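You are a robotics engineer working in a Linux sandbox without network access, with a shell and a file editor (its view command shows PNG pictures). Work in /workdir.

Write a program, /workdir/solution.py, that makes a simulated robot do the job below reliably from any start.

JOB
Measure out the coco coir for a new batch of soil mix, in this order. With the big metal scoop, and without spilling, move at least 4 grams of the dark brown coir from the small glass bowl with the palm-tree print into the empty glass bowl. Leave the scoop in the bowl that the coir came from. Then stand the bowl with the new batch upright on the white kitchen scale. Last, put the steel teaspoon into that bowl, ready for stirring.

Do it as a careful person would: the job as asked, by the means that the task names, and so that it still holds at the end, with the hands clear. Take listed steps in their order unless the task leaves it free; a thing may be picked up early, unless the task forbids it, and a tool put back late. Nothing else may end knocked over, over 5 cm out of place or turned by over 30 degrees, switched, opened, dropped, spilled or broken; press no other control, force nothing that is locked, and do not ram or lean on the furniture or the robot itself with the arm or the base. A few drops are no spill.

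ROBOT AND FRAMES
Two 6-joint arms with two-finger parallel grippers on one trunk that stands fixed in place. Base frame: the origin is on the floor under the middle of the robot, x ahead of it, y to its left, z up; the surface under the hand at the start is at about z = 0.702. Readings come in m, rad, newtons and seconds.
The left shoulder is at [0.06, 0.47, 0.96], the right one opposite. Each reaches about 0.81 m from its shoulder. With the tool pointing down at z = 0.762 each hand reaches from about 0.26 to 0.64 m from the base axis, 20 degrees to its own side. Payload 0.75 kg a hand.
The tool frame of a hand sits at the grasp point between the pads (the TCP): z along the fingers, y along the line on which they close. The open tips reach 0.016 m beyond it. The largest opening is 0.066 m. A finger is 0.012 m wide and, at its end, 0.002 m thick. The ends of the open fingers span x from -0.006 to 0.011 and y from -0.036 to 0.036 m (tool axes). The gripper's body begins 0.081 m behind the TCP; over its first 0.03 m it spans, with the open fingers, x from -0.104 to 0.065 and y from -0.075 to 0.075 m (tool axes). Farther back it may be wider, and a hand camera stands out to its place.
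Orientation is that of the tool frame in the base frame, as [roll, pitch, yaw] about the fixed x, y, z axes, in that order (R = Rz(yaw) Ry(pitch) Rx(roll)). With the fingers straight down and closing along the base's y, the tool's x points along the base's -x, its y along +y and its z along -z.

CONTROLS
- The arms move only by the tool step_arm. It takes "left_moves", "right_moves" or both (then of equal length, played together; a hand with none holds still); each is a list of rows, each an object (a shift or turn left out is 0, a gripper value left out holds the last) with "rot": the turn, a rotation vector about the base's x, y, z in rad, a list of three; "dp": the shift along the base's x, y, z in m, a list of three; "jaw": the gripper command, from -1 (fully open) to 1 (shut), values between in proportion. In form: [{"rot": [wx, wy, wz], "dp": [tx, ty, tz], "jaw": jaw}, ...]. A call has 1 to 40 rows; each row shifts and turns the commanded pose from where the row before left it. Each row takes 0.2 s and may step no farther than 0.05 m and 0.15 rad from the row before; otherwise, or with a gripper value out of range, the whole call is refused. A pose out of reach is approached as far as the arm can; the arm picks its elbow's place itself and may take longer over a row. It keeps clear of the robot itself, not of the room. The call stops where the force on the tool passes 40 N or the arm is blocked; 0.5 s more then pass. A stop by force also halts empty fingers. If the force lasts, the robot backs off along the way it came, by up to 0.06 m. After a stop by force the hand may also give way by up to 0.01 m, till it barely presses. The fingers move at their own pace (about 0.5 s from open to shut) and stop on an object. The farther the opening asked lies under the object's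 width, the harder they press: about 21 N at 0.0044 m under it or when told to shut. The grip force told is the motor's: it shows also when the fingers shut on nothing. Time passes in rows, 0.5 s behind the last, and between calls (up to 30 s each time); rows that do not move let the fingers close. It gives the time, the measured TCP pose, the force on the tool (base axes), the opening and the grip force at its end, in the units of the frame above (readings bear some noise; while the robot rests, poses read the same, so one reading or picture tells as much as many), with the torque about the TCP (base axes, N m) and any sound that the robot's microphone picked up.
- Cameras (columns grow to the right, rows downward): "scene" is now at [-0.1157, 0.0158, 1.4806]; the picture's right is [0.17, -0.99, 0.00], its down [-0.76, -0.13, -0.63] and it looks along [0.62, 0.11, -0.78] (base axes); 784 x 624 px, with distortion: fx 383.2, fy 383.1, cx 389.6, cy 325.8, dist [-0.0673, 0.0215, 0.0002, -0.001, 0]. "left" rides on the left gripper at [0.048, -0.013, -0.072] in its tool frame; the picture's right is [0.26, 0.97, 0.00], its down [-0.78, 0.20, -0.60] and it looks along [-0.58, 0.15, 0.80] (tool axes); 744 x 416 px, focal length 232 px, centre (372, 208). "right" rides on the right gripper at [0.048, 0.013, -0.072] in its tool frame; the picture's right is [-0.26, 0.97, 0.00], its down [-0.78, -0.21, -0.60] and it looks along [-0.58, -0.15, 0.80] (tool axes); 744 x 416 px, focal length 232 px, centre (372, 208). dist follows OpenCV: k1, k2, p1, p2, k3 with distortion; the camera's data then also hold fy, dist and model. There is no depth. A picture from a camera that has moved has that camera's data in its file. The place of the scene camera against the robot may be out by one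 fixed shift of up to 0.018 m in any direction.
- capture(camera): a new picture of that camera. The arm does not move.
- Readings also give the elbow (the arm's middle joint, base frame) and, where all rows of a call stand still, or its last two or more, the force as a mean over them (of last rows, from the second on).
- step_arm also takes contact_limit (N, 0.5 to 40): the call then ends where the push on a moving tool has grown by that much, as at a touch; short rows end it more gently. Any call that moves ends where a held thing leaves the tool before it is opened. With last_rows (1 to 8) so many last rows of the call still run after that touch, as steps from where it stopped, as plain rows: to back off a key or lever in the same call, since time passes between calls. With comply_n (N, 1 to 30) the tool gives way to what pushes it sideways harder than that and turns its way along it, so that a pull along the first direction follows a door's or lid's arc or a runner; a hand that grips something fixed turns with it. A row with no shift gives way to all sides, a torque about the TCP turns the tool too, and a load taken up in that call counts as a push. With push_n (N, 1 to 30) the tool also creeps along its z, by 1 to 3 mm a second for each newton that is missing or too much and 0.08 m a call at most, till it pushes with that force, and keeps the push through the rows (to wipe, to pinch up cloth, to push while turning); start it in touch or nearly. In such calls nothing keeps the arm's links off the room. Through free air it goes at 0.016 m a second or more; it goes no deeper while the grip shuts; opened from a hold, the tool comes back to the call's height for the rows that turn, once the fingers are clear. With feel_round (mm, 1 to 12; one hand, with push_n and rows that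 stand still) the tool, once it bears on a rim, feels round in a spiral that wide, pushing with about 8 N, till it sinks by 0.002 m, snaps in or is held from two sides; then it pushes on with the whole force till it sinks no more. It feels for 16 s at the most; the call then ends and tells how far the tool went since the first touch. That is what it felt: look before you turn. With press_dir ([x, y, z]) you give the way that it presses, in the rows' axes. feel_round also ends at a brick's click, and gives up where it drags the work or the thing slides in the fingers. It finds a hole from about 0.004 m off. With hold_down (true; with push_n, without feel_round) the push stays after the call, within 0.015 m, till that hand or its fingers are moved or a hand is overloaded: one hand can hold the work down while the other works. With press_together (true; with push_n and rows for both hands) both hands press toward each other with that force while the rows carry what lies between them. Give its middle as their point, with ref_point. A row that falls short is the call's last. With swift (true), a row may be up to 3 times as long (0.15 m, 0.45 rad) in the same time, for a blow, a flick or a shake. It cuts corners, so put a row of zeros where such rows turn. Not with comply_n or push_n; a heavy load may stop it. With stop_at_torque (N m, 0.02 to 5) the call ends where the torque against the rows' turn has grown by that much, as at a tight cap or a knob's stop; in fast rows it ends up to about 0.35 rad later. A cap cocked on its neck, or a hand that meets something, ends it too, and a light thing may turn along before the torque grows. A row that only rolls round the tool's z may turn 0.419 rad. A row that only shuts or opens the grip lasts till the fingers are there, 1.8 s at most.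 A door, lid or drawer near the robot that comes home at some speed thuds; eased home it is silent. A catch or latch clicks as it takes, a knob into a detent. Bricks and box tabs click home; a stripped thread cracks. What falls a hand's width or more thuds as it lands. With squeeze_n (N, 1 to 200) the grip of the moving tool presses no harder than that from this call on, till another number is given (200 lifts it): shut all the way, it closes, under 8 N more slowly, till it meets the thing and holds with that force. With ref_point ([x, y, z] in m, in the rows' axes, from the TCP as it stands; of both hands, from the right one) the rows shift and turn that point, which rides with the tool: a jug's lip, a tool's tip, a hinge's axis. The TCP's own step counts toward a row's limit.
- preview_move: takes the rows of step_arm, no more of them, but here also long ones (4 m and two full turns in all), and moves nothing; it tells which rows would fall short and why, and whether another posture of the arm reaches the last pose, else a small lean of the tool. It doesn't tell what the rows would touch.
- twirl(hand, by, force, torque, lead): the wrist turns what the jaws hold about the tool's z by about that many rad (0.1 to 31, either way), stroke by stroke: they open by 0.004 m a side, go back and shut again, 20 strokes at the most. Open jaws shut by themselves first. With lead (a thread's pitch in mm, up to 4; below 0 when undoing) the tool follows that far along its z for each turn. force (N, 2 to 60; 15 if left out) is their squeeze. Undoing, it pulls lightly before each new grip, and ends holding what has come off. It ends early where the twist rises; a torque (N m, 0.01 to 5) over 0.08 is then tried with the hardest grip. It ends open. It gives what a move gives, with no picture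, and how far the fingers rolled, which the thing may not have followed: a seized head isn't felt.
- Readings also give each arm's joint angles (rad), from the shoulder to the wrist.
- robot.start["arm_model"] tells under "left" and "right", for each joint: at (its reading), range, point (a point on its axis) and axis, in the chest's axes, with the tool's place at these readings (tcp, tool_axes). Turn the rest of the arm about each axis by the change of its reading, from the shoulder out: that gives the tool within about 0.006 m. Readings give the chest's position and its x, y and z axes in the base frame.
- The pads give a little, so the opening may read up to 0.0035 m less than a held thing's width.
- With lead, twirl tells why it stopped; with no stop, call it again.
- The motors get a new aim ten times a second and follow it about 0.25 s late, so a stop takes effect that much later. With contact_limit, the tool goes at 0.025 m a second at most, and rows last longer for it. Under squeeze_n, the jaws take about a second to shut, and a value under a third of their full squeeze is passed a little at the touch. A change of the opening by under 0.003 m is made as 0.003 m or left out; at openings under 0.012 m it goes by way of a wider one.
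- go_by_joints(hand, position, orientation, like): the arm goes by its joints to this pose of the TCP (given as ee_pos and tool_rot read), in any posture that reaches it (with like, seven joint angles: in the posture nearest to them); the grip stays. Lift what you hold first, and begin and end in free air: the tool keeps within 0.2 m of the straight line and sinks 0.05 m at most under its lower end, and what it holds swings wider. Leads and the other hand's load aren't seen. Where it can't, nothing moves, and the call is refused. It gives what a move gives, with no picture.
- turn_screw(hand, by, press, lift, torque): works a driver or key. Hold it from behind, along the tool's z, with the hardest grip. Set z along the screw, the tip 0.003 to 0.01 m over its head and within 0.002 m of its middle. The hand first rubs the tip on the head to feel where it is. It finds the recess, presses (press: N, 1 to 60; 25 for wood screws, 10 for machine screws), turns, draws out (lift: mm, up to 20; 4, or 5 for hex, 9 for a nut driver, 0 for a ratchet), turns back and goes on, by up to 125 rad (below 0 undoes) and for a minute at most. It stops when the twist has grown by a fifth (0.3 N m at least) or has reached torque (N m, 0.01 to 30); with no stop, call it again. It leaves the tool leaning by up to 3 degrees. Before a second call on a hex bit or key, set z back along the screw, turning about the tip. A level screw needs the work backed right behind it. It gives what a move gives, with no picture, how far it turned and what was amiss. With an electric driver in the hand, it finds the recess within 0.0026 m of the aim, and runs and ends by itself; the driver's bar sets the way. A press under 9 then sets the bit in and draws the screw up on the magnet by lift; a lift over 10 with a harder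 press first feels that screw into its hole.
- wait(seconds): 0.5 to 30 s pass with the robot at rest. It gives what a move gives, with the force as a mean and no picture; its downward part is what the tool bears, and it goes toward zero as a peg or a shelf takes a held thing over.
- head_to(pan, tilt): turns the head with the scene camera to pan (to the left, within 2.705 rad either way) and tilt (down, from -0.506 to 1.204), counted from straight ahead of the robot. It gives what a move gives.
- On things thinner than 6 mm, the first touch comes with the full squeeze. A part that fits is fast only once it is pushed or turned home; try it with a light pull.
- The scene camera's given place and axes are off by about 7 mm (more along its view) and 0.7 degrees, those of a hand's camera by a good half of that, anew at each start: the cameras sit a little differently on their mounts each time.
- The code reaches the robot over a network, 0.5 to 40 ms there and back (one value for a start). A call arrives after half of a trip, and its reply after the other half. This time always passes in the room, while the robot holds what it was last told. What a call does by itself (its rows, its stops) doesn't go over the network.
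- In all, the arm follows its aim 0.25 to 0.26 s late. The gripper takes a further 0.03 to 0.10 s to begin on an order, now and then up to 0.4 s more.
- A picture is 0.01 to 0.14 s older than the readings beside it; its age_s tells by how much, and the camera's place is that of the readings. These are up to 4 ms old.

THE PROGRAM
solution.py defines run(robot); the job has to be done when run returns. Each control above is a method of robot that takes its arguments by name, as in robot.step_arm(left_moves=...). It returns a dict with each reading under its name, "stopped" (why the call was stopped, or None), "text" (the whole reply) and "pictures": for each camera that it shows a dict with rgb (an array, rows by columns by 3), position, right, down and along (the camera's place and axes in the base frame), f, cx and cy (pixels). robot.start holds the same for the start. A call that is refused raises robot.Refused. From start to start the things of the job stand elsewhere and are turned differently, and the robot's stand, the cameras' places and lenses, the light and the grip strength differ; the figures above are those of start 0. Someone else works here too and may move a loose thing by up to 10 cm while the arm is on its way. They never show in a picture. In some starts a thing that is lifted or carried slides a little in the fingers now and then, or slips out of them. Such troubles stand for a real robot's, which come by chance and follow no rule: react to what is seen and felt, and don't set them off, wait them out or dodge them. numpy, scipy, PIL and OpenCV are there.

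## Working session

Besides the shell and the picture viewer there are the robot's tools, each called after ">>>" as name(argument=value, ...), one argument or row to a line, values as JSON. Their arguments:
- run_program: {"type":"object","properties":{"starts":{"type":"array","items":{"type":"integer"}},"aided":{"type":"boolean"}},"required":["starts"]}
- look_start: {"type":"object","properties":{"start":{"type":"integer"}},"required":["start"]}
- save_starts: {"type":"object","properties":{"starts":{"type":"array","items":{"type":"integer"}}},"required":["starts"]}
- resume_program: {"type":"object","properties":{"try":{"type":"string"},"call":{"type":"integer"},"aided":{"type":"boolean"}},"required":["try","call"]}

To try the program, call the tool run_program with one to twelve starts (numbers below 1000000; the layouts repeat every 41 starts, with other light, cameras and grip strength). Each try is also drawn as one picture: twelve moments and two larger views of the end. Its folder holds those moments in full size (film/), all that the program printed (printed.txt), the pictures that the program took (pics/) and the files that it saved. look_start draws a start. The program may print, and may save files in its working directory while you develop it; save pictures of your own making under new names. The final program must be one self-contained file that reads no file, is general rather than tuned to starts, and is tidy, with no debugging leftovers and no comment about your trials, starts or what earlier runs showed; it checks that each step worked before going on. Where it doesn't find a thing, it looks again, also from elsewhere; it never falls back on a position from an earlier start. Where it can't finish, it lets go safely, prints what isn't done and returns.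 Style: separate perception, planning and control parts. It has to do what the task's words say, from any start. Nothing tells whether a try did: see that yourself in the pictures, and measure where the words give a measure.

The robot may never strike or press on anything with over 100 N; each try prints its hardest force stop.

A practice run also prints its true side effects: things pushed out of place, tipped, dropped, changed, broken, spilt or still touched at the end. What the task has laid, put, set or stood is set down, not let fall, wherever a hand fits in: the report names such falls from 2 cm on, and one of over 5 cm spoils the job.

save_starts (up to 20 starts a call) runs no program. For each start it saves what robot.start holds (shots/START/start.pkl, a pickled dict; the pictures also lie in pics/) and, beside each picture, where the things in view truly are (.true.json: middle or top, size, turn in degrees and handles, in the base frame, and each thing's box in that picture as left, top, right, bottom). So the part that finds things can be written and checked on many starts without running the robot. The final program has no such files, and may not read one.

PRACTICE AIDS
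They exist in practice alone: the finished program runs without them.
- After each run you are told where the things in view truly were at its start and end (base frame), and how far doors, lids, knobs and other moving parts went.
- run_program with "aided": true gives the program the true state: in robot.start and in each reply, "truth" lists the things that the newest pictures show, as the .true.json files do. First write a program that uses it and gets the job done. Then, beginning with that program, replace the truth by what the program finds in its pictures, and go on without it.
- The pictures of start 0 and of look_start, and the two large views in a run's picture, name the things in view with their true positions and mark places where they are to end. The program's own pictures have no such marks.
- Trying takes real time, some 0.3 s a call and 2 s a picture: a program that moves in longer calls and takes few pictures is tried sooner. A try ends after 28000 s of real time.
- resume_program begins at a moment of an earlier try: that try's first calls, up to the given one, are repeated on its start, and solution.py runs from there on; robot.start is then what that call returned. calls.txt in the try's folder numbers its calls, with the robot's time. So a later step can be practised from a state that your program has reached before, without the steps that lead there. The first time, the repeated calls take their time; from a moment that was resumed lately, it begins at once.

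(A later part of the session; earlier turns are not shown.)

View /workdir/view/a.png

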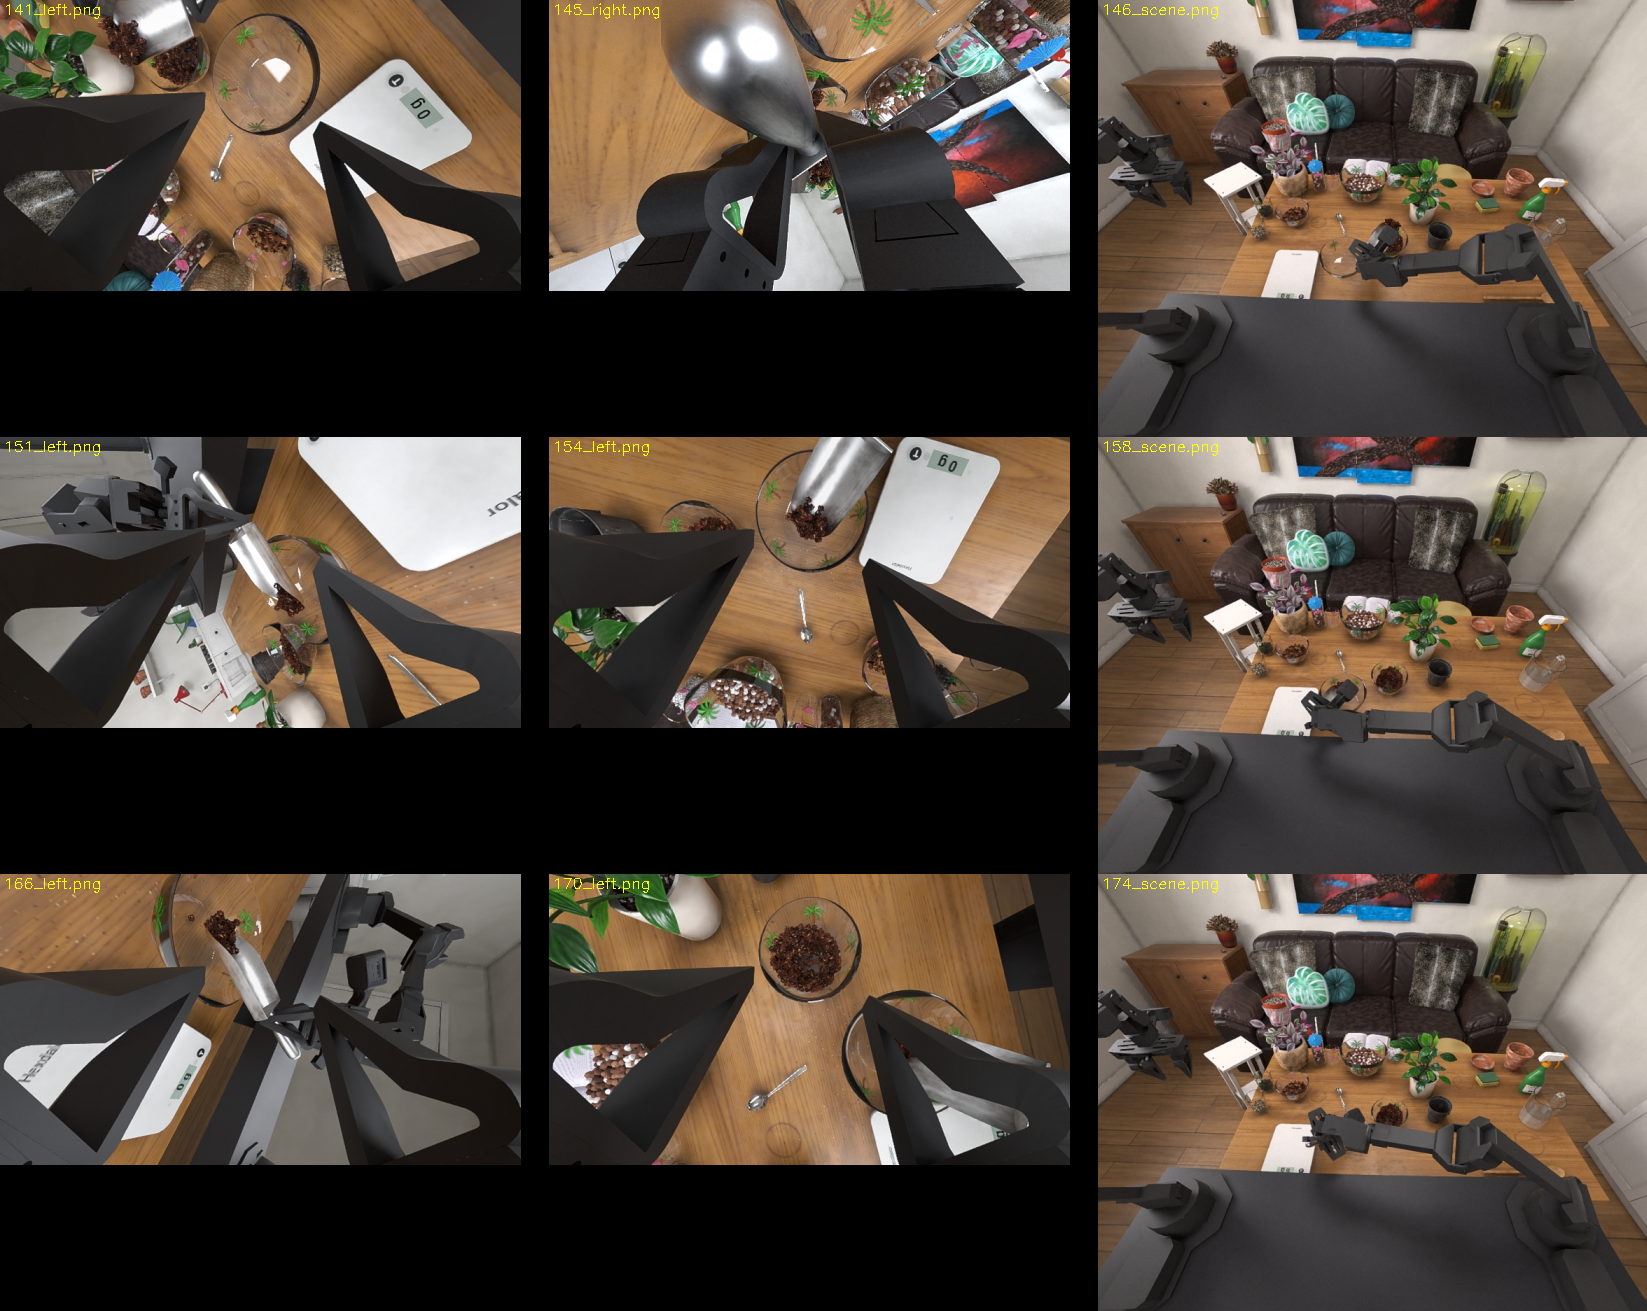

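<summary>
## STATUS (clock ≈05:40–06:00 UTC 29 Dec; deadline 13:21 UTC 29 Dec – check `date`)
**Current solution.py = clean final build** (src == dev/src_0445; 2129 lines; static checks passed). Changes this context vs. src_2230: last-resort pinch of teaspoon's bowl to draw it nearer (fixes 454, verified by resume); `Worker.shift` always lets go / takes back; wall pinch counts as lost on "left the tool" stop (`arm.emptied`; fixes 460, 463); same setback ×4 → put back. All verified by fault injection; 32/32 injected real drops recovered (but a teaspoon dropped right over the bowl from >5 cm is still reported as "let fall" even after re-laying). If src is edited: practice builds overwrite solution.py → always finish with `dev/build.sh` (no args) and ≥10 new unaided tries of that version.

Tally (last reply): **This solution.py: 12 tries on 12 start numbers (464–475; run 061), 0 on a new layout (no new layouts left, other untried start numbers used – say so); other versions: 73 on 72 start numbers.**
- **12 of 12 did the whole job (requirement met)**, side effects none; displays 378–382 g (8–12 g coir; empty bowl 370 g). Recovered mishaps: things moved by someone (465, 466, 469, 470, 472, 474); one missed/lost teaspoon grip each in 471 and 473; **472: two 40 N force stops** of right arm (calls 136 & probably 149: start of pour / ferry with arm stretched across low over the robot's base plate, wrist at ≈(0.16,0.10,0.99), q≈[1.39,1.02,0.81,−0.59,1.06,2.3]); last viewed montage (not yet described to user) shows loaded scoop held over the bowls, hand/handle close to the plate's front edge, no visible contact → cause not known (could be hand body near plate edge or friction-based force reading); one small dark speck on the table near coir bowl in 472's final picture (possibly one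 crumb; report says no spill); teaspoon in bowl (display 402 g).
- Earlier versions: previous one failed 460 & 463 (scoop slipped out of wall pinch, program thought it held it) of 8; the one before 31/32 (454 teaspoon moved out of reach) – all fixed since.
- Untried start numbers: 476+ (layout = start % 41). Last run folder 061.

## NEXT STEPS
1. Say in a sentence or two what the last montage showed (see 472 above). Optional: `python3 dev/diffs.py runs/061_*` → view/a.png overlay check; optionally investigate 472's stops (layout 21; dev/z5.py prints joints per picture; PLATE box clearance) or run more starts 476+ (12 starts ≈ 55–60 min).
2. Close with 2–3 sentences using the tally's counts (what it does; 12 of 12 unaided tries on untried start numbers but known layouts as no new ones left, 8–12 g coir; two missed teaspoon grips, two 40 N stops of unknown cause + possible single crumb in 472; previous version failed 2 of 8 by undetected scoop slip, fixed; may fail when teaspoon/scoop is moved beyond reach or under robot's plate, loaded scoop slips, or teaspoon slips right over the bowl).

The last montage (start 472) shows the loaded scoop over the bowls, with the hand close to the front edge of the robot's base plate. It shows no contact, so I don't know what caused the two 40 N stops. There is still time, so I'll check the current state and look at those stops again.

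```bash
cd /workdir && ls runs | tail -20 && wc -l solution.py && diff -r src dev/src_0445 && echo same && ls runs/061_* | head -60
```

```text
060_start42
060_start43
060_start44
060_start47
060_start49
060_start52
060_start55
060_start57
061_start464
061_start465
061_start466
061_start467
061_start468
061_start469
061_start470
061_start471
061_start472
061_start473
061_start474
061_start475
2129 solution.py
same
runs/061_start464:
calls.txt
film
film.png
pics
printed.txt
solution.py

runs/061_start465:
calls.txt
film
film.png
pics
printed.txt
solution.py

runs/061_start466:
calls.txt
film
film.png
pics
printed.txt
solution.py

runs/061_start467:
calls.txt
film
film.png
pics
printed.txt
solution.py

runs/061_start468:
calls.txt
film
film.png
pics
printed.txt
solution.py

runs/061_start469:
calls.txt
film
film.png
pics
printed.txt
solution.py

runs/061_start470:
calls.txt
film
film.png
pics
printed.txt
solution.py

runs/061_start471:
calls.txt
film
film.png
```

```bash
cd /workdir && cat runs/061_start472/printed.txt | head -60; sed -n 125,160p runs/061_start472/calls.txt | cut -c1-260
```

```text
Setback: the right arm stopped: stopped in row 12 (right hand): the force on the tool passed its limit at 40 N (the readings are from after the stop); the commanded pose is now the measured one.
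Setback: the right arm stopped: stopped in row 12 (right hand): the force on the tool passed its limit at 40 N (the readings are from after the stop); the commanded pose is now the measured one.
Setback: the teaspoon isn't where it was.
125 261.8 s wait
126 261.8 s capture
127 265.9 s step_arm
128 266.9 s wait
129 266.9 s capture
130 270.1 s step_arm
131 271.2 s wait
132 271.2 s capture
133 271.3 s capture
134 272.9 s step_arm
135 273.9 s wait
136 276.8 s step_arm
137 277.9 s step_arm
138 279.0 s wait
139 284.2 s step_arm
140 285.2 s wait
141 285.3 s capture
142 289.0 s step_arm
143 290.0 s wait
144 290.0 s capture
145 294.5 s step_arm
146 295.5 s wait
147 295.6 s capture
148 295.6 s capture
149 299.2 s step_arm
150 304.2 s step_arm
151 305.2 s wait
152 305.3 s capture
153 308.6 s step_arm
154 309.6 s wait
155 309.7 s capture
156 314.6 s step_arm
157 315.7 s wait
158 315.7 s capture
159 315.8 s capture
160 325.2 s step_arm
```

```bash
cd /workdir && cat src/50_planning.py
```

```text
# =============================================================================
# Planning
# =============================================================================

HEADINGS = np.radians(np.arange(-180, 180, 15))
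TURNS = Pose(R=rot_z(HEADINGS))
HOVER = 0.05
MARGIN = 0.045
GAPE = 0.036
# The scoop, tip up, with its load over the middle of a bowl.
POISED = Pose(UP * (BATCH_BOWL.height + 0.06), rot_y(np.radians(-10))) @ Pose(-SCOOP.LOAD)


class World:
    """Where things stand, as last seen, and what has gone amiss.

    That is: the grips that failed, the poses from which things slipped out of the fingers,
    and how much of the safety margins is given up for want of room.
    """

    def __init__(self):
        self.poses = {}
        self.clutter = Clutter({}, [])
        self.failed_grips = []
        self.lost_at = {}
        self.leeway = 0.0

    def distance(self, points, ignore=()):
        """How far the points lie from the robot's base plate and from the things."""
        nearest = box_distance(points, *PLATE) - 0.008
        for shape, pose in self.poses.items():
            if shape not in ignore:
                nearest = np.minimum(nearest, shape.distance(pose.inv().apply(points)))
        return nearest

    def scoop_over_bowls(self):
        """Whether the scoop's load is in or over one of the bowls, or between them."""
        line = np.linspace(self.poses[COIR_BOWL].p, self.poses[BATCH_BOWL].p, 5)
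        return np.linalg.norm((line - self.poses[SCOOP].apply(SCOOP.LOAD))[:, :2], axis=1).min() < 0.07


def hold_across(point, lean, roll, flip):
    """Tool poses on a handle that lies along x: straight down, but leaning toward x and rolled about it."""
    return Pose(point, rot_x(roll) @ rot_y(np.pi - lean) @ rot_z(np.where(flip, 0, np.pi)))


def lowered(bowl, poses, points, gap):
    """The poses, in the bowl's frame, moved up or down till the points lie that gap over the glass."""
    return poses.shifted(bowl.lift(poses.apply(points), gap)[..., None] * UP)


def kept_over(poses, points, height):
    """The poses, raised where the points would lie under that height."""
    return poses.shifted(np.maximum(height - poses.apply(points)[..., 2].min(-1), 0)[..., None] * UP)


def digging(course, near_gap):
    """Poses of the scoop in the coir bowl, for its pitches (degrees) and its tip's places from the middle."""
    pitch, place = np.transpose(course)
    R = rot_y(np.radians(pitch))
    poses = Pose(place[:, None] * [1, 0, 0] - turned(R, SCOOP.TIP), R)
    poses = lowered(COIR_BOWL, poses, SCOOP.hull, np.where(SCOOP.hull[:, 0] > 0.09, 0.002, near_gap))
    return kept_over(poses, SCOOP.handle_balls[:, :3], BATCH_BOWL.height + 0.026)


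def pouring(aside, twist):
    """Poses of the scoop over the batch bowl's floor from level to past upright, tipping aside and twisting."""
    overturn = np.radians(98) + 0.15 * np.abs(aside)
    last = Pose(R=rot_z(twist) @ rot_exp(overturn[:, None] * heading(aside + np.pi / 2)))
    R = Pose().toward(last[:, None], np.arange(1, 9) / 8).R
    poses = lowered(BATCH_BOWL, Pose(-turned(R, SCOOP.LOAD), R), SCOOP.hull, 0.012)
    poses = kept_over(poses, SCOOP.hull, 0.04)
    return Pose.courses(POISED, *(poses[:, k] for k in range(8)))


def carrying(start, end, height, pivot):
    """Seven poses that lift a thing, take it across and set it down; it turns about its pivot on the way."""
    first, last = ((pose @ Pose(pivot)) for pose in (start, end))
    top = np.maximum(first.p[..., 2], last.p[..., 2]) + height
    first, last = (pose.shifted((top - pose.p[..., 2])[..., None] * UP) for pose in (first, last))
    across = [first.toward(last, share) @ Pose(-pivot) for share in np.linspace(0, 1, 5)]
    return Pose.courses(start, *across, end)


def ferry_stops(poses):
    """Poses of the scoop, about level, with its load over the line between the bowls; and how awkward each is."""
    first, last = (poses[bowl].p + POISED.apply(SCOOP.LOAD) for bowl in (COIR_BOWL, BATCH_BOWL))
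    shares = np.linspace(0, 1, int(np.linalg.norm(last - first) / 0.054) + 2)
    share, rise, pitch, roll, yaw = combinations(shares, [0.0, 0.035], np.radians([-12, 0, 14]),
                                                 np.radians([-14, 0, 14]), HEADINGS)
    stops = Pose(first + np.outer(share, last - first) + np.outer(rise, UP), rot_z(yaw) @ rot_y(pitch) @ rot_x(roll))
    low_over_rims = (rise == 0) & (share % 1 > 0)
    return stops @ Pose(-SCOOP.LOAD), 9 * (pitch + 0.21)**2 + 2 * np.abs(roll) + 0.4 * low_over_rims


def dipping(pose):
    """The scoop's poses from poised over the coir bowl to one in it, with its load over the bowl all the while."""
    load = Pose(SCOOP.LOAD)
    turning = (POISED @ load).toward((pose @ load).shifted(UP * 0.05), np.linspace(0, 1, 5))
    return Pose.chain(turning @ load.inv(), pose.shifted(UP * 0.025))


def entered(ways, skipped):
    """The ways as they are and, at a cost, without their first poses: for a scoop that can't be held level."""
    late = ways[:, np.maximum(np.arange(ways.shape[1]), skipped)]
    return Pose(np.r_[ways.p, late.p], np.r_[ways.R, late.R]), np.repeat([0.0, 0.6], ways.shape[0])


def gape_for(shape, hold, askew):
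    """How wide the fingers open: wider for a thing that lies askew between them, and for the teaspoon's bowl."""
    wide = (np.abs(bearing(askew.R[..., 0])) > 0.5) | ((shape is SPOON) & on_spoon_bowl(hold))
    return np.where(wide, 1.5 * GAPE, GAPE)


def closing_in(shape, tools, gape=GAPE):
    """Courses of the open hand toward holds: from hovering to as near as the table lets the fingertips come."""
    way = unit(-tools.R[..., 2] + (10 * UP if shape is SPOON else 0))
    lack = TABLE + 0.002 - tools.apply(HAND.tips(gape))[..., 2].min(-1)
    short = np.maximum(lack, 0) / np.maximum(way[..., 2], 0.3)
    return Pose.courses(*(tools.shifted(way * (short + more)[..., None]) for more in (HOVER, HOVER / 2, 0)))


def carried(shape, hold):
    """The balls of a held thing in the tool's frame."""
    return placed(hold.inv(), shape.balls)


def scoop_holds():
    """Holds on the scoop, how awkward each is, and how far askew the fingers may close.

    On the handle's neck, with the fingertips against the pan, it can't droop.
    A pinch of the pan's wall or of the handle's end only serves to move it.
    """
    lean, roll, flip = combinations(np.radians([0, 10, 20, 30, 40]), np.radians([-15, 0, 15, 30]), [False, True])
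    neck = hold_across(np.zeros(3), lean, roll, flip)
    neck = neck.shifted(np.outer(neck.apply(HAND.tips(0.0))[..., 0].max(-1) + 0.001, [-1, 0, 0]))
    awkward = [0.5 * np.abs(roll - 0.1)]
    x, side, lean, inward, flip = combinations([0.03, 0.06, 0.085], [-1, 1], np.radians([-20, 0, 20]),
                                               np.radians([-5, 10, 25, 37, 49]), [False, True])
    tips = np.c_[x, side * 0.034, np.interp(x, SCOOP.STATIONS[:, 0], SCOOP.STATIONS[:, 2]) - 0.013]
    wall = hold_across(tips, lean, -side * inward, flip) @ Pose([0, 0, -0.016])
    awkward.append(0.3 + np.abs(lean) + 1.5 * np.abs(inward - 0.17) + 0.3 * (x > 0.07))
    lean, roll, flip = combinations(np.radians([0, 20, 40]), np.radians([-40, -20, 0, 20, 40]), [False, True])
    end = hold_across([-0.072, 0, 0], lean, roll, flip) @ Pose([0, 0, -0.008])
    awkward.append(1.2 + np.abs(roll))
    return Pose.chain(neck, wall, end), np.concatenate(awkward), np.zeros(1)


def on_neck(hold):
    return -0.04 < hold.p[0] < 0


def spoon_holds():
    """The same for the teaspoon, with the tips of the shut fingers just over the table.

    A pinch of its bowl only serves to draw it nearer.
    """
    leans = np.radians([-52, -44, -36, -27, -15, 0, 15, 27, 36, 44, 52])
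    rolls = np.radians([-17, -10, -5, 0, 5, 10, 17])
    x, lean, roll, flip = combinations([-0.035, -0.008, 0.012, 0.05], leans, rolls, [False, True])
    holds = hold_across(np.c_[x, 0 * x, 0.005 + 0 * x], lean, roll, flip)
    holds = holds @ Pose([0, 0, -0.012])
    holds = holds.shifted(np.outer(0.001 - holds.apply(HAND.tips(0.006))[..., 2].min(-1), UP))
    awkward = 0.8 * lean**2 + 12 * roll**2 + 20 * np.abs(x + 0.008) + 2 * on_spoon_bowl(holds)
    return holds, awkward, np.radians(np.arange(-56, 57, 14))


def on_spoon_bowl(hold):
    return hold.p[..., 0] > 0.031


def cheapest(cost, failure):
    """The index of the least cost."""
    if not np.isfinite(cost).any():
        raise NoWay(failure)
    return np.unravel_index(np.argmin(cost), cost.shape)


STROKE = digging([(65, -0.028), (58, -0.016), (50, -0.001), (43, 0.014), (37, 0.028), (32, 0.035), (26, 0.038),
                  (19, 0.038), (12, 0.038), (4, 0.037), (-4, 0.035), (-12, 0.033)], 0.005)
STROKE = Pose.chain(dipping(STROKE[0]), STROKE, POISED)
BEDDING = digging([(55, -0.008), (45, 0.012), (37, 0.028), (31, 0.039)], 0.003)
BEDDING = Pose.chain(dipping(BEDDING[0]), BEDDING, digging([(29, 0.04)], 0.0))
POUR_ASIDE, POUR_TWIST = combinations(np.radians([-20, 0, 20]), np.radians(np.arange(-120, 121, 30)))
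POURS = pouring(POUR_ASIDE, POUR_TWIST)
HOLDS = {SCOOP: scoop_holds(), SPOON: spoon_holds()}


class Planner:
    """Finds moves for one arm that it can reach and that keep clear of everything."""

    def __init__(self, arm, other, world):
        self.arm, self.other, self.world = arm, other, world

    def tightness(self, q, opening, load, ignore, margin=0.0):
        """For each posture: the least clearance of forearm, hand and load, and a cost for passing close."""
        elbow, wrist, tool = self.arm.kin.links(q)
        parts = [(HAND.fingers(opening), 0.006), (HAND.BODY, 0.03)] + ([] if load is None else [(load, 0.02)])
        riding = np.concatenate([part for part, _ in parts])
        fore = wrist[..., None, :] + np.linspace(0.15, 1, 6)[:, None] * (elbow - wrist)[..., None, :]
        middles = np.concatenate([tool.apply(riding[:, :3]), fore], -2)
        radii = np.r_[riding[:, 3], [0.04] * 6]
        room = np.concatenate([[room] * len(part) for part, room in parts] + [[0.03] * 6])
        firm = np.where(room < 0.03, 0.0, 0.005)
        clear = self.world.distance(middles, ignore) - radii - firm
        if self.other not in ignore:
            clear = np.minimum(clear, ball_distance(middles, self.other.bulk()) - radii - 0.02)
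        clear = np.minimum(clear, middles[..., 2] - radii - TABLE + 0.004 - 4 * firm)
        room = np.maximum(room, margin) - firm
        cost = 30 * np.maximum(room - clear, 0).max(-1)
        beside = self.world.clutter.distance(middles) - radii
        cost += 60 * np.maximum(room - beside, 0).max(-1) + 150 * np.maximum(-beside.min(-1), 0)
        return clear.min(-1) + self.world.leeway, cost

    def rate(self, tools, opening, load=None, ignore=(), margin=0.0):
        """A cost for each course of tool poses (the last axis); infinite where it can't be followed."""
        q = self.arm.inverse(tools)
        room, steps = self.arm.room(q).min(-1), np.abs(np.diff(q, axis=-2))
        able = (room > 0.04) & (steps.max((-1, -2), initial=0) < 1.2)
        cost = np.where(able, 8 * np.maximum(0.45 - room, 0)**2 + 0.05 * steps[..., [3, 5]].sum((-1, -2)), np.inf)
        places = np.argwhere(able)
        for k in range(0, len(places), 200):
            index = tuple(places[k:k + 200].T)
            clear, tight = self.tightness(q[index], opening, load, ignore, margin)
            cost[index] += np.where(clear.min(-1) > 0.6 * margin, tight.max(-1), np.inf)
        return cost

    def route(self, goal, load=None, ignore=()):
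        """Joint angles by which the arm gets to the goal's: straight, or rising and drawing in on the way."""
        start, opening = self.arm.target(), self.arm.opening()

        def ways_out(q):
            tool = self.arm.forward(q)
            inward = unit((self.arm.kin.shoulder - tool.p) * [1, 1, 0])
            shifts = [UP * 0.06, UP * 0.14, UP * 0.14 + inward * 0.06, UP * 0.22 + inward * 0.1, -0.08 * tool.R[:, 2]]
            steps = self.arm.inverse(tool.shifted(np.array(shifts)))
            return [[]] + [[step] for step in steps if self.arm.room(step) > 0 and np.abs(step - q).max() < 1.5]

        least = min(0.01, self.tightness(np.array([start, goal]), opening, load, ignore)[0].min() - 0.002)
        middle = (start + goal) / 2
        routes = [[start, *out, *via, *home, goal] for out in ways_out(start) for home in ways_out(goal)
                  for via in ([], [np.r_[middle[0], PARKED[1:3], middle[3:]]])]
        costs = []
        for route in routes:
            legs = np.abs(np.diff(route, axis=0)) @ [1, 1, 1, 0.3, 0.5, 0.3]
            dense = np.concatenate([np.linspace(a, b, int(leg / 0.06) + 2)
                                    for a, b, leg in zip(route, route[1:], legs)])
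            clear, tight = self.tightness(dense, opening, load, ignore, MARGIN)
            costs.append(0.5 * legs.sum() + tight.sum() if clear.min() > least else np.inf)
            if len(costs) == 1 and tight.max() == 0:
                break
        return routes[cheapest(np.array(costs), f"the {self.arm.side} arm finds no free way")[0]][1:]

    def rising(self, load, ignore):
        """The tool's way up by a hand's width at most; a load under the plate's edge is drawn out first."""
        out, aside, height = combinations([0.0, 0.03, 0.06, 0.09], [0.0, -0.04, 0.04], [0.02, 0.05, 0.08, 0.11])
        lifted = self.arm.pose().shifted(UP * 0.012)
        drawn = lifted.shifted(np.c_[out, aside, 0 * out])
        ways = Pose.courses(lifted, *(drawn.shifted(np.outer(share * height, UP)) for share in (0.0, 0.3, 0.6, 1.0)))
        cost = self.rate(ways[:, 1:], 0.018, load, ignore) + 8 * np.hypot(out, aside) - 20 * height
        return ways[cost.argmin()]

    def view(self, points, distance, toward=None, unlike=()):
        """The cost and pose of the best view of the points: clear of the fingers, along a direction, and a new one."""
        point, camera = (points.min(0) + points.max(0)) / 2, self.arm.camera
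        around, dip, roll, farther, nod = combinations(HEADINGS[::2], np.radians([28, 40, 55, 70, 85]), HEADINGS[::2],
                                                       [0.0, 0.06, 0.14, 0.25], [0.25, 0.45])
        aim = rot_z(around) @ rot_y(np.pi / 2 + dip) @ rot_z(roll)
        sight = aim[..., 2]
        R = aim @ rot_x(-0.07 * self.arm.kin.sign) @ rot_y(nod)
        tools = Pose(point - (distance + farther)[:, None] * sight - turned(R, camera.pose.p), R)
        cost = 1 - sight @ unit(-UP if toward is None else toward) + 4 * farther
        cost += 0.04 * np.abs(self.arm.inverse(tools) - self.arm.target()).sum(-1)
        cost += 2.5 * (1 - camera.shows(tools.inv().apply(points)).mean(-1))
        line = point - sight[:, None] * np.linspace(0.06, distance, 5)[:, None]
        cost += 20 * np.maximum(0.03 - ball_distance(line, self.other.bulk()).min(-1), 0)
        for eye in unlike:
            cost += 6 * np.maximum(sight @ unit(point - eye) - 0.8, 0)
        cost += 2 * self.rate(tools[:, None], FULL_OPENING, margin=MARGIN)
        return cost.min(), tools[cost.argmin()]

    def reaching(self, shape, poses, holds, gape=GAPE):
        """The cost of closing in on the thing, or of drawing back from it, at these poses with these holds."""
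        tools = poses @ holds
        courses = closing_in(shape, tools, gape)[..., ::2]
        short = np.linalg.norm(tools.p - courses[..., -1].p, axis=-1)
        allowed = SPOON.headroom(holds.apply([0, 0, 0.012])[..., 0]) if shape is SPOON else 0.007
        cost = self.rate(courses, gape, ignore=(shape, self.other)) + np.where(short < allowed, 80 * short, np.inf)
        for failed in self.world.failed_grips:
            alike = (tools.R * failed.R).sum((-1, -2)) > 2.9
            cost += 0.5 * (alike & (np.linalg.norm(tools.p - failed.p, axis=-1) < 0.02))
        return cost

    def picking(self, shape):
        """For each hold on a utensil: the turn that the closing fingers give it, and the cost of taking it so."""
        holds, awkward, skews = HOLDS[shape]
        pivots = holds.apply([0, 0, 0.012]) * [1, 0, 0]
        askew = Pose(pivots, rot_z(skews)[:, None]) @ Pose(-pivots)
        gripped = self.world.poses[shape] @ askew
        gapes = gape_for(shape, holds, askew)
        reach = np.empty(gapes.shape)
        for gape in np.unique(gapes):
            turn, hold = np.nonzero(gapes == gape)
            reach[turn, hold] = self.reaching(shape, gripped[turn, hold], holds[hold], gape)
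        bumping = self.world.distance(gripped.apply(shape.balls[::4, :3]), (shape,)).min(-1) < 0.012
        reach += 2 * skews[:, None]**2 + 4 * np.abs(skews[:, None]) * bumping
        return askew[reach.argmin(0), np.arange(len(awkward))], reach.min(0) + awkward

    def free_places(self, shape):
        """Poses near a utensil's present one in which it can lie on the table."""
        here = self.world.poses[shape]
        x, y, yaw = combinations(np.arange(-0.2, 0.13, 0.04), np.arange(-0.2, 0.21, 0.04), HEADINGS)
        places = Pose(np.c_[here.p[0] + x, here.p[1] + y, np.full(len(x), TABLE)], rot_z(yaw)) @ shape.LYING
        points = places.apply(shape.balls[::2, :3])
        free = (self.world.distance(points, (shape,)).min(-1) > 0.025) & (points[..., 0].min(-1) > PLATE[1, 0] + 0.03)
        free &= places.p[:, 1] < self.world.poses[SCALE].p[1]
        return places[free & (self.world.clutter.distance(points).min(-1) > 0.02)]

    def shifting(self, shape, places, worth):
        """The best way to move a utensil to one of the places: its cost, the hold, its turn and the way."""
        askew, reach = self.picking(shape)
        first = np.argsort(reach)[:8]
        holds, askew, reach = HOLDS[shape][0][first], askew[first], reach[first]
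        leaving = self.reaching(shape, places, holds[:, None])
        best = np.argsort(worth + 0.3 * leaving.min(0))[:60]
        heights = np.array([0.012, 0.04] if shape is SCOOP else [0.012, 0.04, 0.1])
        ways = carrying((self.world.poses[shape] @ askew)[:, None, None], places[best][:, None], heights, shape.GRIP)
        cost = np.stack([self.rate(ways[k][..., 1:-1] @ holds[k], 0.018, carried(shape, holds[k]), (shape, self.other))
                         for k in range(len(first))])
        cost = 0.3 * (cost + leaving[:, best, None]) + worth[best, None] + 3 * heights + reach[:, None, None]
        k, place, height = np.unravel_index(cost.argmin(), cost.shape)
        return cost.min(), holds[k], askew[k], ways[k, place, height]

    def wielding(self, ways, hold):
        """The cost of the scoop's ways in a bowl: hand and handle have to keep clear."""
        return self.rate(ways @ hold, 0.018, placed(hold.inv(), SCOOP.handle_balls), (SCOOP, self.other))

    def ferries(self, starts, ends, hold):
        """The cost of taking the level scoop from each start to each end, and a function that gives such a way."""
        stops, cost = ferry_stops(self.world.poses)
        cost += self.rate(stops[:, None] @ hold, 0.018, carried(SCOOP, hold), (SCOOP, self.other))
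        given, first = Pose.chain(starts, ends), starts.shape[0]
        poses = Pose.chain(given, stops[np.isfinite(cost)])
        cost = np.r_[np.minimum(self.wielding(given[:, None], hold), 10), cost[np.isfinite(cost)]]
        loads = poses.apply(SCOOP.LOAD)
        marks = np.c_[self.arm.inverse(poses @ hold) / 0.45, loads / 0.06]
        widest = cdist(marks, marks, "chebyshev")
        linked = widest < 1
        widest = np.where(cdist(loads[:first, :2], loads[:, :2]) < 0.06, widest[:first], np.inf)
        linked[:first] = widest < np.clip(1.3 * widest[:, first:].min(1, keepdims=True), 1, 4)
        links = linked * (0.005 + cdist(marks, marks)) * (0.05 + 0.1 * (cost + cost[:, None]))
        total, before = dijkstra(links, indices=range(first), return_predecessors=True)

        def way(start, end):
            visited = [first + end]
            while visited[0] != start:
                visited.insert(0, before[start, visited[0]])
            return poses[visited]

        return total[:, first:first + ends.shape[0]], way

    def joining(self, ways, cost, hold):
        """The best of these ways for the scoop as it is now: the ferry over the rims to its start, and the way."""
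        cheapest(cost, "the scoop can't be used as it is held")
        ways, cost = ways[np.isfinite(cost)], cost[np.isfinite(cost)]
        start = kept_over(self.world.poses[SCOOP], SCOOP.hull, TABLE + BATCH_BOWL.height + 0.02)
        fares, ferry = self.ferries(start[None], ways[:, 0], hold)
        best, = cheapest(cost + fares[0], "the scoop can't be brought there")
        return ferry(0, best), ways[best]

    def pours(self, hold):
        """The best pours into the batch bowl for each heading, beginning poised over it, and their costs."""
        headings = self.world.poses[BATCH_BOWL] @ TURNS
        cost = self.wielding(headings[:, None, None] @ POURS[:, [1, 2, 4, 6, 8]], hold) + 0.4 * np.abs(POUR_ASIDE)
        ways, late = entered(headings[:, None] @ POURS[cost.argmin(1)], 1)
        return ways, self.wielding(ways, hold) + late + 0.4 * np.abs(np.tile(POUR_ASIDE[cost.argmin(1)], 2))

    def strokes(self, hold):
        """Strokes through the coir, and their costs with the pour that follows."""
        strokes = (self.world.poses[COIR_BOWL] @ TURNS)[:, None] @ STROKE
        cost = self.wielding(strokes, hold)
        able = np.isfinite(cost)
        if able.any():
            pours, pour_cost = self.pours(hold)
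            best = np.argsort(pour_cost)[:10]
            cost[able] += (self.ferries(strokes[able, -1], pours[best, 0], hold)[0] + pour_cost[best]).min(1)
        return strokes, cost

    def scoop_use(self, holds):
        """What the later work costs with each hold on the scoop."""
        return np.array([self.strokes(hold)[1].min() if on_neck(hold) else np.inf for hold in holds])

    def beddings(self, hold, next_hold=None):
        """Ways to lay the scoop into the coir bowl, with costs: fit for the next hold, or else out of the way."""
        ways, cost = entered((self.world.poses[COIR_BOWL] @ TURNS)[:, None] @ BEDDING, 2)
        cost += self.wielding(ways, hold) + self.reaching(SCOOP, ways[:, -1], hold)
        if next_hold:
            return ways, cost + 3 * np.tile(np.minimum(self.strokes(next_hold)[1], 3), 2)
        handle = ways[:, -1].apply([-0.09, 0, 0])
        for shape in (BATCH_BOWL, SPOON):
            cost += 6 * np.maximum(0.24 - np.linalg.norm((handle - self.world.poses[shape].p)[:, :2], axis=1), 0)
        return ways, cost

    def sinking(self, bowl, hold):
        """The short way by which a scoop that hangs over a bowl is laid down in it, turned as little as can be."""
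        turns = np.radians([0, -10, 10, -20, 20, -35, 35])
        yaws = bearing(np.cross(self.world.poses[SCOOP].R[:, 1], UP)) + turns
        ways = Pose(self.world.poses[bowl].p, rot_z(yaws))[:, None] @ BEDDING[-2:]
        return ways[cheapest(self.wielding(ways, hold) + np.abs(turns), "the scoop can't be laid down where it hangs")]

    def bowl_grip(self, bowl, goal):
        """A hold on the bowl's rim from which it can be stood at the goal."""
        around, lean, flip = combinations(HEADINGS, np.radians([-30, -15, 0, 15, 30]), [False, True])
        level = bowl.height - 0.014
        wall = np.array([0, np.interp(level, bowl.levels, bowl.radii) - bowl.WALL / 2, level])
        holds = Pose(R=rot_z(around)) @ hold_across(wall, lean, np.radians(-12), flip)
        standing = self.world.poses[bowl]
        cost = self.reaching(bowl, standing, holds) + np.abs(lean)
        best = np.argsort(cost)[:40]
        cost = cost[best] + [self.bowl_ways(bowl, standing, holds[k], goal)[1].min() for k in best]
        return holds[best[cheapest(cost, f"the {bowl.name} can't be reached")]]

    def bowl_ways(self, bowl, start, hold, goal):
        """Ways to stand the held bowl upright at the goal, turned more or less, and their costs."""
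        turns = np.radians(np.arange(-120, 121, 15))
        ends = Pose(goal, rot_z(bearing(start.R[:, 0]) + turns))
        rise = max(goal[2], TABLE + SCALE.PAN[2]) + 0.028 - max(goal[2], start.p[2])
        ways = carrying(start, ends, max(rise, 0.0), np.zeros(3))
        ignore = (bowl, SCALE, SPOON, self.other)
        cost = self.rate(ways @ hold, 0.004, ignore=ignore) + 0.3 * np.abs(turns)
        return ways, cost + self.reaching(bowl, ends, hold)

    def spoon_use(self, holds):
        """What laying the teaspoon into the batch bowl costs with each hold."""
        return np.where(on_spoon_bowl(holds), np.inf, self.spoon_ways(holds[:, None, None])[1].min(-1))

    def spoon_ways(self, hold):
        """Ways to lay the held teaspoon on the batch bowl's floor with its handle on the rim, and their costs."""
        R = rot_y(np.radians(38))
        leaning = lowered(BATCH_BOWL, Pose([0.02, 0, 0] - turned(R, SPOON.TIP), R), SPOON.hull, 0.003)
        ways = (self.world.poses[BATCH_BOWL] @ TURNS)[:, None] @ leaning.shifted(np.outer([0.09, 0.03, 0], UP))
        return ways, self.rate(ways @ hold, 0.02, ignore=(SPOON, self.other))


def plan_pick(planners, shape, use_of):
    """How to pick up a utensil: the arm's side, a hold, the turn that the closing fingers give it, and a way.

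    The way is None if the hold serves for the later work, whose cost use_of tells.
    Otherwise it lays the utensil where a better hold can be had.
    """
    holds, awkward, _ = HOLDS[shape]
    patience = 5.0 if shape is SCOOP and planners[0].world.scoop_over_bowls() else 1.2
    uses = np.array([use_of(planner, holds) + awkward for planner in planners])
    user = cheapest(uses, f"the {shape.name} can't be brought where it is needed")[0]
    options = []
    for planner, use in zip(planners, uses):
        askew, reach = planner.picking(shape)
        k = np.argmin(reach + use)
        options.append((reach[k] + use[k], planner.arm.side, holds[k], askew[k], None))
    if min(option[0] for option in options) > uses.min() + patience:
        places, later = planners[user].free_places(shape), np.argsort(uses[user])[:8]
        distance, angle = planners[user].world.poses[shape].gap(places)
        worth = (planners[user].reaching(shape, places[:, None], holds[later]) + uses[user, later]).min(-1)
        for planner in planners:
            if np.isfinite(worth).any() and np.isfinite(planner.picking(shape)[1]).any():
                cost, *move = planner.shifting(shape, places, worth + 1.5 * distance + 0.1 * angle)
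                options.append((cost + 0.5, planner.arm.side, *move))
    best, = cheapest(np.array([option[0] for option in options]), f"the {shape.name} can't be picked up where it lies")
    return options[best][1:]
```

```bash
cd /workdir && cat src/20_control.py; cat dev/trace.py; cat dev/truth.py; cat dev/build.sh
```

```text
# =============================================================================
# Control
# =============================================================================

PARKED = np.array([-0.15, -0.35, 1.9, 0.0, 1.5, 0.0])
FULL_OPENING = 0.066
WOOD = np.array([1.0, 0.743, 0.49])


def white_balance(view):
    """Gains for red, green and blue with which the table shows in the usual colour of its wood."""
    colours = view.sample(view.rgb, Grid(0.22, 0.55, -0.4, 0.35, 0.005).points(TABLE)).reshape(-1, 3).astype(float)
    wood = colours[(colours[:, 0] > 1.5 * colours[:, 2]) & (colours[:, 0] > 60)]
    return np.clip(WOOD / np.median(wood / wood[:, :1], axis=0), 0.8, 1.25) if len(wood) > 200 else np.ones(3)


class Arm:
    """Moves one arm along paths of true joint angles.

    The true angles are the read ones plus offsets that calibration finds. The joints sag under
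    the arm's weight and trail by their friction, so the command leads by that much.
    """

    PLAY = np.array([0.0022, 0.017, 0.0065, 0.002, 0.003, 0.0016])
    # The outstretched arm sags toward the shoulder's end, so its command stays short of it.
    SPARE = np.array([0.0, 0.028, 0.0, 0.0, 0.0, 0.0])

    def __init__(self, rig, side):
        self.rig, self.side = rig, side
        self.kin = Kinematics(side, rig.reading)
        self.offsets = np.zeros(6)
        self.base_error = np.zeros(3)
        self.mount_error = np.zeros(6)
        self.way = np.zeros(6)
        self.emptied = False
        self.anchor()
        self.camera = View(rig.reading["pictures"][side], side)
        self.camera.pose = self.read_pose().inv() @ self.camera.pose
        for wedge in HAND.wedges(FULL_OPENING):
            self.camera.hide(wedge)

    def read(self, name):
        return self.rig.reading[f"{self.side}_{name}"]

    def read_pose(self):
        return Pose(self.read("ee_pos"), Rotation.from_euler("xyz", self.read("tool_rot")).as_matrix())

    def read_joints(self):
        return self.kin.inverse(self.read_pose())

    def joints(self):
        return self.read_joints() + self.offsets

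    def target(self):
        """The joint angles that were last asked for."""
        return self.goal + self.offsets

    def forward(self, q):
        return self.kin.forward(q).shifted(self.base_error)

    def pose(self):
        return self.forward(self.joints())

    def inverse(self, tool):
        return self.kin.inverse(tool.shifted(-self.base_error))

    def room(self, q):
        """How far the joints are from their ends, from a straight elbow and a straight wrist."""
        read = q - self.offsets
        low = np.maximum(self.kin.low, [-np.inf, -np.inf, 0.55, -np.inf, 0.15, -np.inf])
        return np.minimum(read - low, self.kin.high + self.SPARE - read).min(-1)

    def bulk(self):
        """A few large balls that cover the whole arm."""
        elbow, wrist, tool = self.kin.links(self.joints())
        return np.r_[balls(np.linspace(self.kin.shoulder, elbow, 5), 0.07), balls(np.linspace(elbow, wrist, 7), 0.05),
                     placed(tool, HAND.BULK)]

    def cover(self, with_hand):
        """Balls that cover the arm closely."""
        elbow, wrist, tool = self.kin.links(self.joints())
        links = np.r_[balls(np.linspace(self.kin.shoulder, elbow, 8), 0.045),
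                      balls(np.linspace(elbow, wrist, 10), 0.038)]
        return np.r_[links, placed(tool, np.r_[HAND.fingers(self.opening()), HAND.BODY])] if with_hand else links

    def opening(self):
        return self.read("opening")

    def command(self, q):
        """The pose to ask for so that the joints come to rest at these readings."""
        return self.kin.forward(q - self.kin.sag(q) + self.way * self.PLAY)

    def anchor(self):
        """Reckon from the present reading what pose the arm was last told."""
        self.goal = self.read_joints()
        self.aim = self.command(self.goal)

    def _rows_to(self, read_goal):
        self.way = np.clip(self.way + (read_goal - self.goal) / 0.004, -1, 1)
        self.goal = read_goal
        aim = self.command(read_goal)
        distance, angle = self.aim.gap(aim)
        n = int(max(distance / 0.048, angle / 0.145)) + 1
        row = {"dp": ((aim.p - self.aim.p) / n).tolist(), "rot": (rot_log(aim.R @ self.aim.R.T) / n).tolist()}
        self.aim = aim
        return [dict(row) for _ in range(n)]

    def _send(self, rows, **options):
        for k in range(0, len(rows), 40):
            self.rig.reading = self.rig.robot.step_arm(**{f"{self.side}_moves": rows[k:k + 40]}, **options)
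            stopped = self.rig.reading["stopped"] or ("out of reach" in self.rig.reading["text"] and "it fell short")
            if stopped:
                self.emptied |= "left the tool" in stopped
                self.way = np.zeros(6)
                self.anchor()
                raise Trouble(f"the {self.side} arm stopped: {stopped}")

    def follow(self, path, **options):
        """Play the joint angles, one set to a row."""
        self._send([row for q in path for row in self._rows_to(q - self.offsets)], **options)

    def glide(self, path, speed=0.035, turn=0.12):
        """Go straight in joint space from each set of joint angles to the next."""
        dense, here = [], self.target()
        for q in path:
            distance = self.forward(here).gap(self.forward(q))[0]
            n = int(max(distance / speed, np.abs(q - here).max() / turn)) + 1
            dense += [here + (q - here) * (k + 1) / n for k in range(n)]
            here = q
        self.follow(dense + [here])
        self.anchor()

    def settle(self):
        """Come to rest in free air, so that the next move makes up for what the last one missed."""
        self.rig.reading = self.rig.robot.wait(seconds=0.5)
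        self.anchor()

    def grip(self, width, **options):
        """Move the fingers to an opening; zero shuts them on whatever lies between."""
        jaw = float(np.clip(1 - 2 * width / FULL_OPENING, -1, 1))
        self._send([{"jaw": jaw}, {"jaw": jaw}], **options)
        self.emptied = False


class Rig:
    """The robot's two arms and three cameras."""

    def __init__(self, robot):
        self.robot = robot
        self.reading = robot.start
        self.arms = {side: Arm(self, side) for side in SIDES}
        self.scene_error = np.zeros(6)
        self.gains = {name: white_balance(View(picture, name)) for name, picture in robot.start["pictures"].items()}

    def aim_head(self, pan, tilt):
        self.reading = self.robot.head_to(pan=pan, tilt=tilt)

    def look(self, name):
        """A new picture, with the camera's pose as calibration has it and the robot's own parts masked."""
        arm = self.arms.get(name)
        if arm:
            self.reading = self.robot.wait(seconds=0.5)
        view = View(self.robot.capture(camera=name)["pictures"][name], name)
        view.rgb = cv2.transform(view.rgb, np.diag(self.gains[name]))
        if arm:
            view.joints = arm.read_joints()
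            view.mount = arm.kin.forward(view.joints).inv() @ view.pose
        self.place_camera(view)
        view.hide_robot(np.concatenate([other.cover(other is not arm) for other in self.arms.values()]))
        if arm:
            for wedge in HAND.wedges(arm.opening() + (0.012 if arm.opening() < 0.02 else 0)):
                view.hide((view.pose @ view.mount.inv()).apply(wedge))
        return view

    def place_camera(self, view):
        if view.name in SIDES:
            arm = self.arms[view.name]
            view.pose = arm.forward(view.joints + arm.offsets).nudged(arm.mount_error) @ view.mount
        else:
            view.pose = view.mount.nudged(self.scene_error)
# logging around the job
def _fmt(T): return 'None' if T is None else f"{np.round(T.p*1000).astype(int)} ypr{np.round(Rotation.from_matrix(T.R).as_euler('ZYX',degrees=True)).astype(int)}"
def _traced(cls,name,after=None):
    f=getattr(cls,name)
    def g(self,*a,**k):
        rob=self.rig.robot; sh=[x.name for x in a if hasattr(x,'name')]
        P(f"[{rob.n} v{len(VIEWS)} t{self.rig.reading['clock']:.0f}]",name,*sh)
        r=f(self,*a,**k)
        if after: after(self,r,*a)
        return r
    setattr(cls,name,g)
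def _held(job,r,w,*a):
    t=job.rig.robot.truth.get(NAMES[w.held]); P('   held',w.held.name,'open',round(w.arm.opening(),4),'F',np.round(w.arm.read('contact_force'),0),'hold',_fmt(w.hold),(t['centre'],t['tilt']) if t else '')
for _n in ('survey','inspect','take','move_load','fill','leave_scoop','weigh','add_spoon'): _traced(Job,_n)
_traced(Job,'grams_in_batch',lambda job,r:(P('   grams',r),print(f'g={r:.1f}',end=' ')))
_attempt=Job.attempt
def _att(s,a):
    r=_attempt(s,a)
    if isinstance(r,Exception): P('   TROUBLE',s.rig.robot.n,r); print('T:',s.rig.robot.n,str(r)[:70])
    return r
Job.attempt=_att
_traced(Job,'grasp',lambda job,r,w,sh,hold,*a:P('   ->',w.arm.side,'open',w.arm.opening(),'planned',_fmt(hold),'err',(w.hold.p-hold.p)*1000)); _traced(Job,'check_hold',_held); _traced(Worker,'release')
FITS=[]; _refine=refine; _last=[]
def refine(*a,**k):
    r=_refine(*a,**k); _last.append(r); return r
def _logged(name):
    f=globals()[name]
    def g(shape,*a):
        _last.clear(); views=a[-1]; before=a[0].get(shape) if isinstance(a[0],dict) else a[0]; t0=_time.process_time()
        args=[{s.name:(T.p,T.R) for s,T in x.items()} if isinstance(x,dict) else (x.p,x.R) for x in a[:-1]]
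        r=f(shape,*a); ids=[VIEWS.index(v) for v in views]
        FITS.append((name,shape.name,args,ids,None if r is None else (r.p,r.R)))
        own=[e for p,e in _last if r is not None and np.linalg.norm(p.p-r.p)<1e-9]; far=[e for p,e in _last if len(e) and (r is None or np.linalg.norm(p.apply(shape.MIDDLE)-r.apply(shape.MIDDLE))>0.03)]
        ev=lambda es:(lambda e:f'{e.mean():.2f}/{len(e)}')(max(es,key=lambda e:(e-0.15).sum())) if es else '-'
        mv='' if r is None or before is None else f"moved {np.round((r.apply(shape.MIDDLE)-before.apply(shape.MIDDLE))*1000).astype(int)} {np.degrees(before.gap(r)[1]):.0f}deg"
        P(f'   #{len(FITS)-1} {name} {shape.name} v{ids[0]}-{ids[-1]} {_fmt(r)} ev {ev(own)} other {ev(far)} {mv} {_time.process_time()-t0:.1f}s')
        return r
    globals()[name]=g
for _n in ('find','locate','in_hand'): _logged(_n)
_take0=Spy._take
def _take(s,r):
    for t in r.get('truth') or []:
        o=s.truth.get(t['name'])
        if o and 'centre' in t and 'button' not in t['name'] and 'tumbler' not in t['name'] and (np.abs(np.array(o['centre'])-t['centre']).max()>0.003 or o.get('tilt')!=t.get('tilt')) and not any(w.held and NAMES[w.held]==t['name'] for w in (JOB[0].workers if JOB else [])):
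            P('   MOVED',s.n+1,t['name'],o['centre'],o['yaw'],'->',t['centre'],t['yaw'],'tilt',t['tilt'])
    _take0(s,r)
Spy._take=_take
JOB=[]; _init=Job.__init__
def _job_init(s,robot): _init(s,robot); JOB[:]=[s]
Job.__init__=_job_init
_run=run
def run(robot):
    robot=Spy(robot,REPLAY)
    try: _run(robot)
    except Exception: P(_tb.format_exc()); print(_tb.format_exc()[-400:])
    finally:
        import resource; P('peak MB',resource.getrusage(resource.RUSAGE_SELF).ru_maxrss//1024,'cpu',round(_time.process_time())); dump(robot,FITS)
def _read_scale(job):
    w=job.left; S=job.poses[SCALE]; pts=S.apply([[-0.1,-0.03,0.018],[-0.07,0.05,0.018],[-0.1,0.05,0.018],[-0.07,-0.03,0.018]])
    try:
        w.travel(w.plan.view(pts,0.2,toward=S.R[:,0]*0.9-UP)[1]); v=w.look()
    except Trouble: return
    a,b=np.meshgrid(np.arange(0.1,-0.12,-0.0007),np.arange(0.09,-0.09,-0.0007),indexing='ij')
    cv2.imwrite('display.png',v.sample(v.rgb,S.apply(np.stack([a,b,0*a+0.018],-1)))[...,::-1])
_weigh=Job.weigh
def _weigh2(job):
    r=_weigh(job)
    if r is True: _read_scale(job)
    return r
Job.weigh=_weigh2
# truth in place of perception
NAMES={SCOOP:'flour scoop',SPOON:'teaspoon',SCALE:'kitchen scale',COIR_BOWL:'small palm-print bowl',BATCH_BOWL:'medium palm-print bowl'}
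def true_pose(shape,T,guess=None):
    t=T[NAMES[shape]]; c=np.array(t['centre']); yaw=np.radians(t['yaw'])
    if shape is SCOOP:
        if t['tilt']<4: return Pose(np.r_[c[:2],c[2]+0.001],rot_z(yaw+np.pi))@Pose([-0.02,0,0],rot_x(np.radians(-10.2)))
        d=unit(c-t['handles'][0]); R=rot_z(bearing(d))@rot_y(-np.arcsin(d[2])+0.06)
        return Pose(c,R)@Pose([-0.02,0,0.001])
    if shape is SPOON and t['tilt']>10 and t.get('handles'):
        d=unit(c-t['handles'][0]); return Pose(c,rot_z(bearing(d))@rot_y(-np.arcsin(d[2])))@Pose([0,0,-0.007])
    if shape is SPOON: return Pose(c-UP*0.007,rot_z(yaw))
    if shape is SCALE: return Pose(np.r_[c[:2],TABLE],rot_z(yaw+np.pi/2))
    return Pose(np.r_[c[:2],t['foot_top_z'][0]],np.eye(3) if guess is None else rot_z(bearing(guess.R[:,0])))
#!/bin/bash
# [REPLAY="run,n"] build.sh [experiment files]  -> solution.py ; also dev/sol.py for offline use
cd /workdir
R=None; [ -n "$REPLAY" ] && R="('${REPLAY%,*}',${REPLAY#*,})"
{ cat src/*.py dev/harness.py; echo "REPLAY=$R"; [ -n "$1" ] && cat "$@"; } > dev/sol.py
if [ -n "$1" ]; then cp dev/sol.py solution.py; else cat src/*.py > solution.py; fi
python3 -m py_compile solution.py
```

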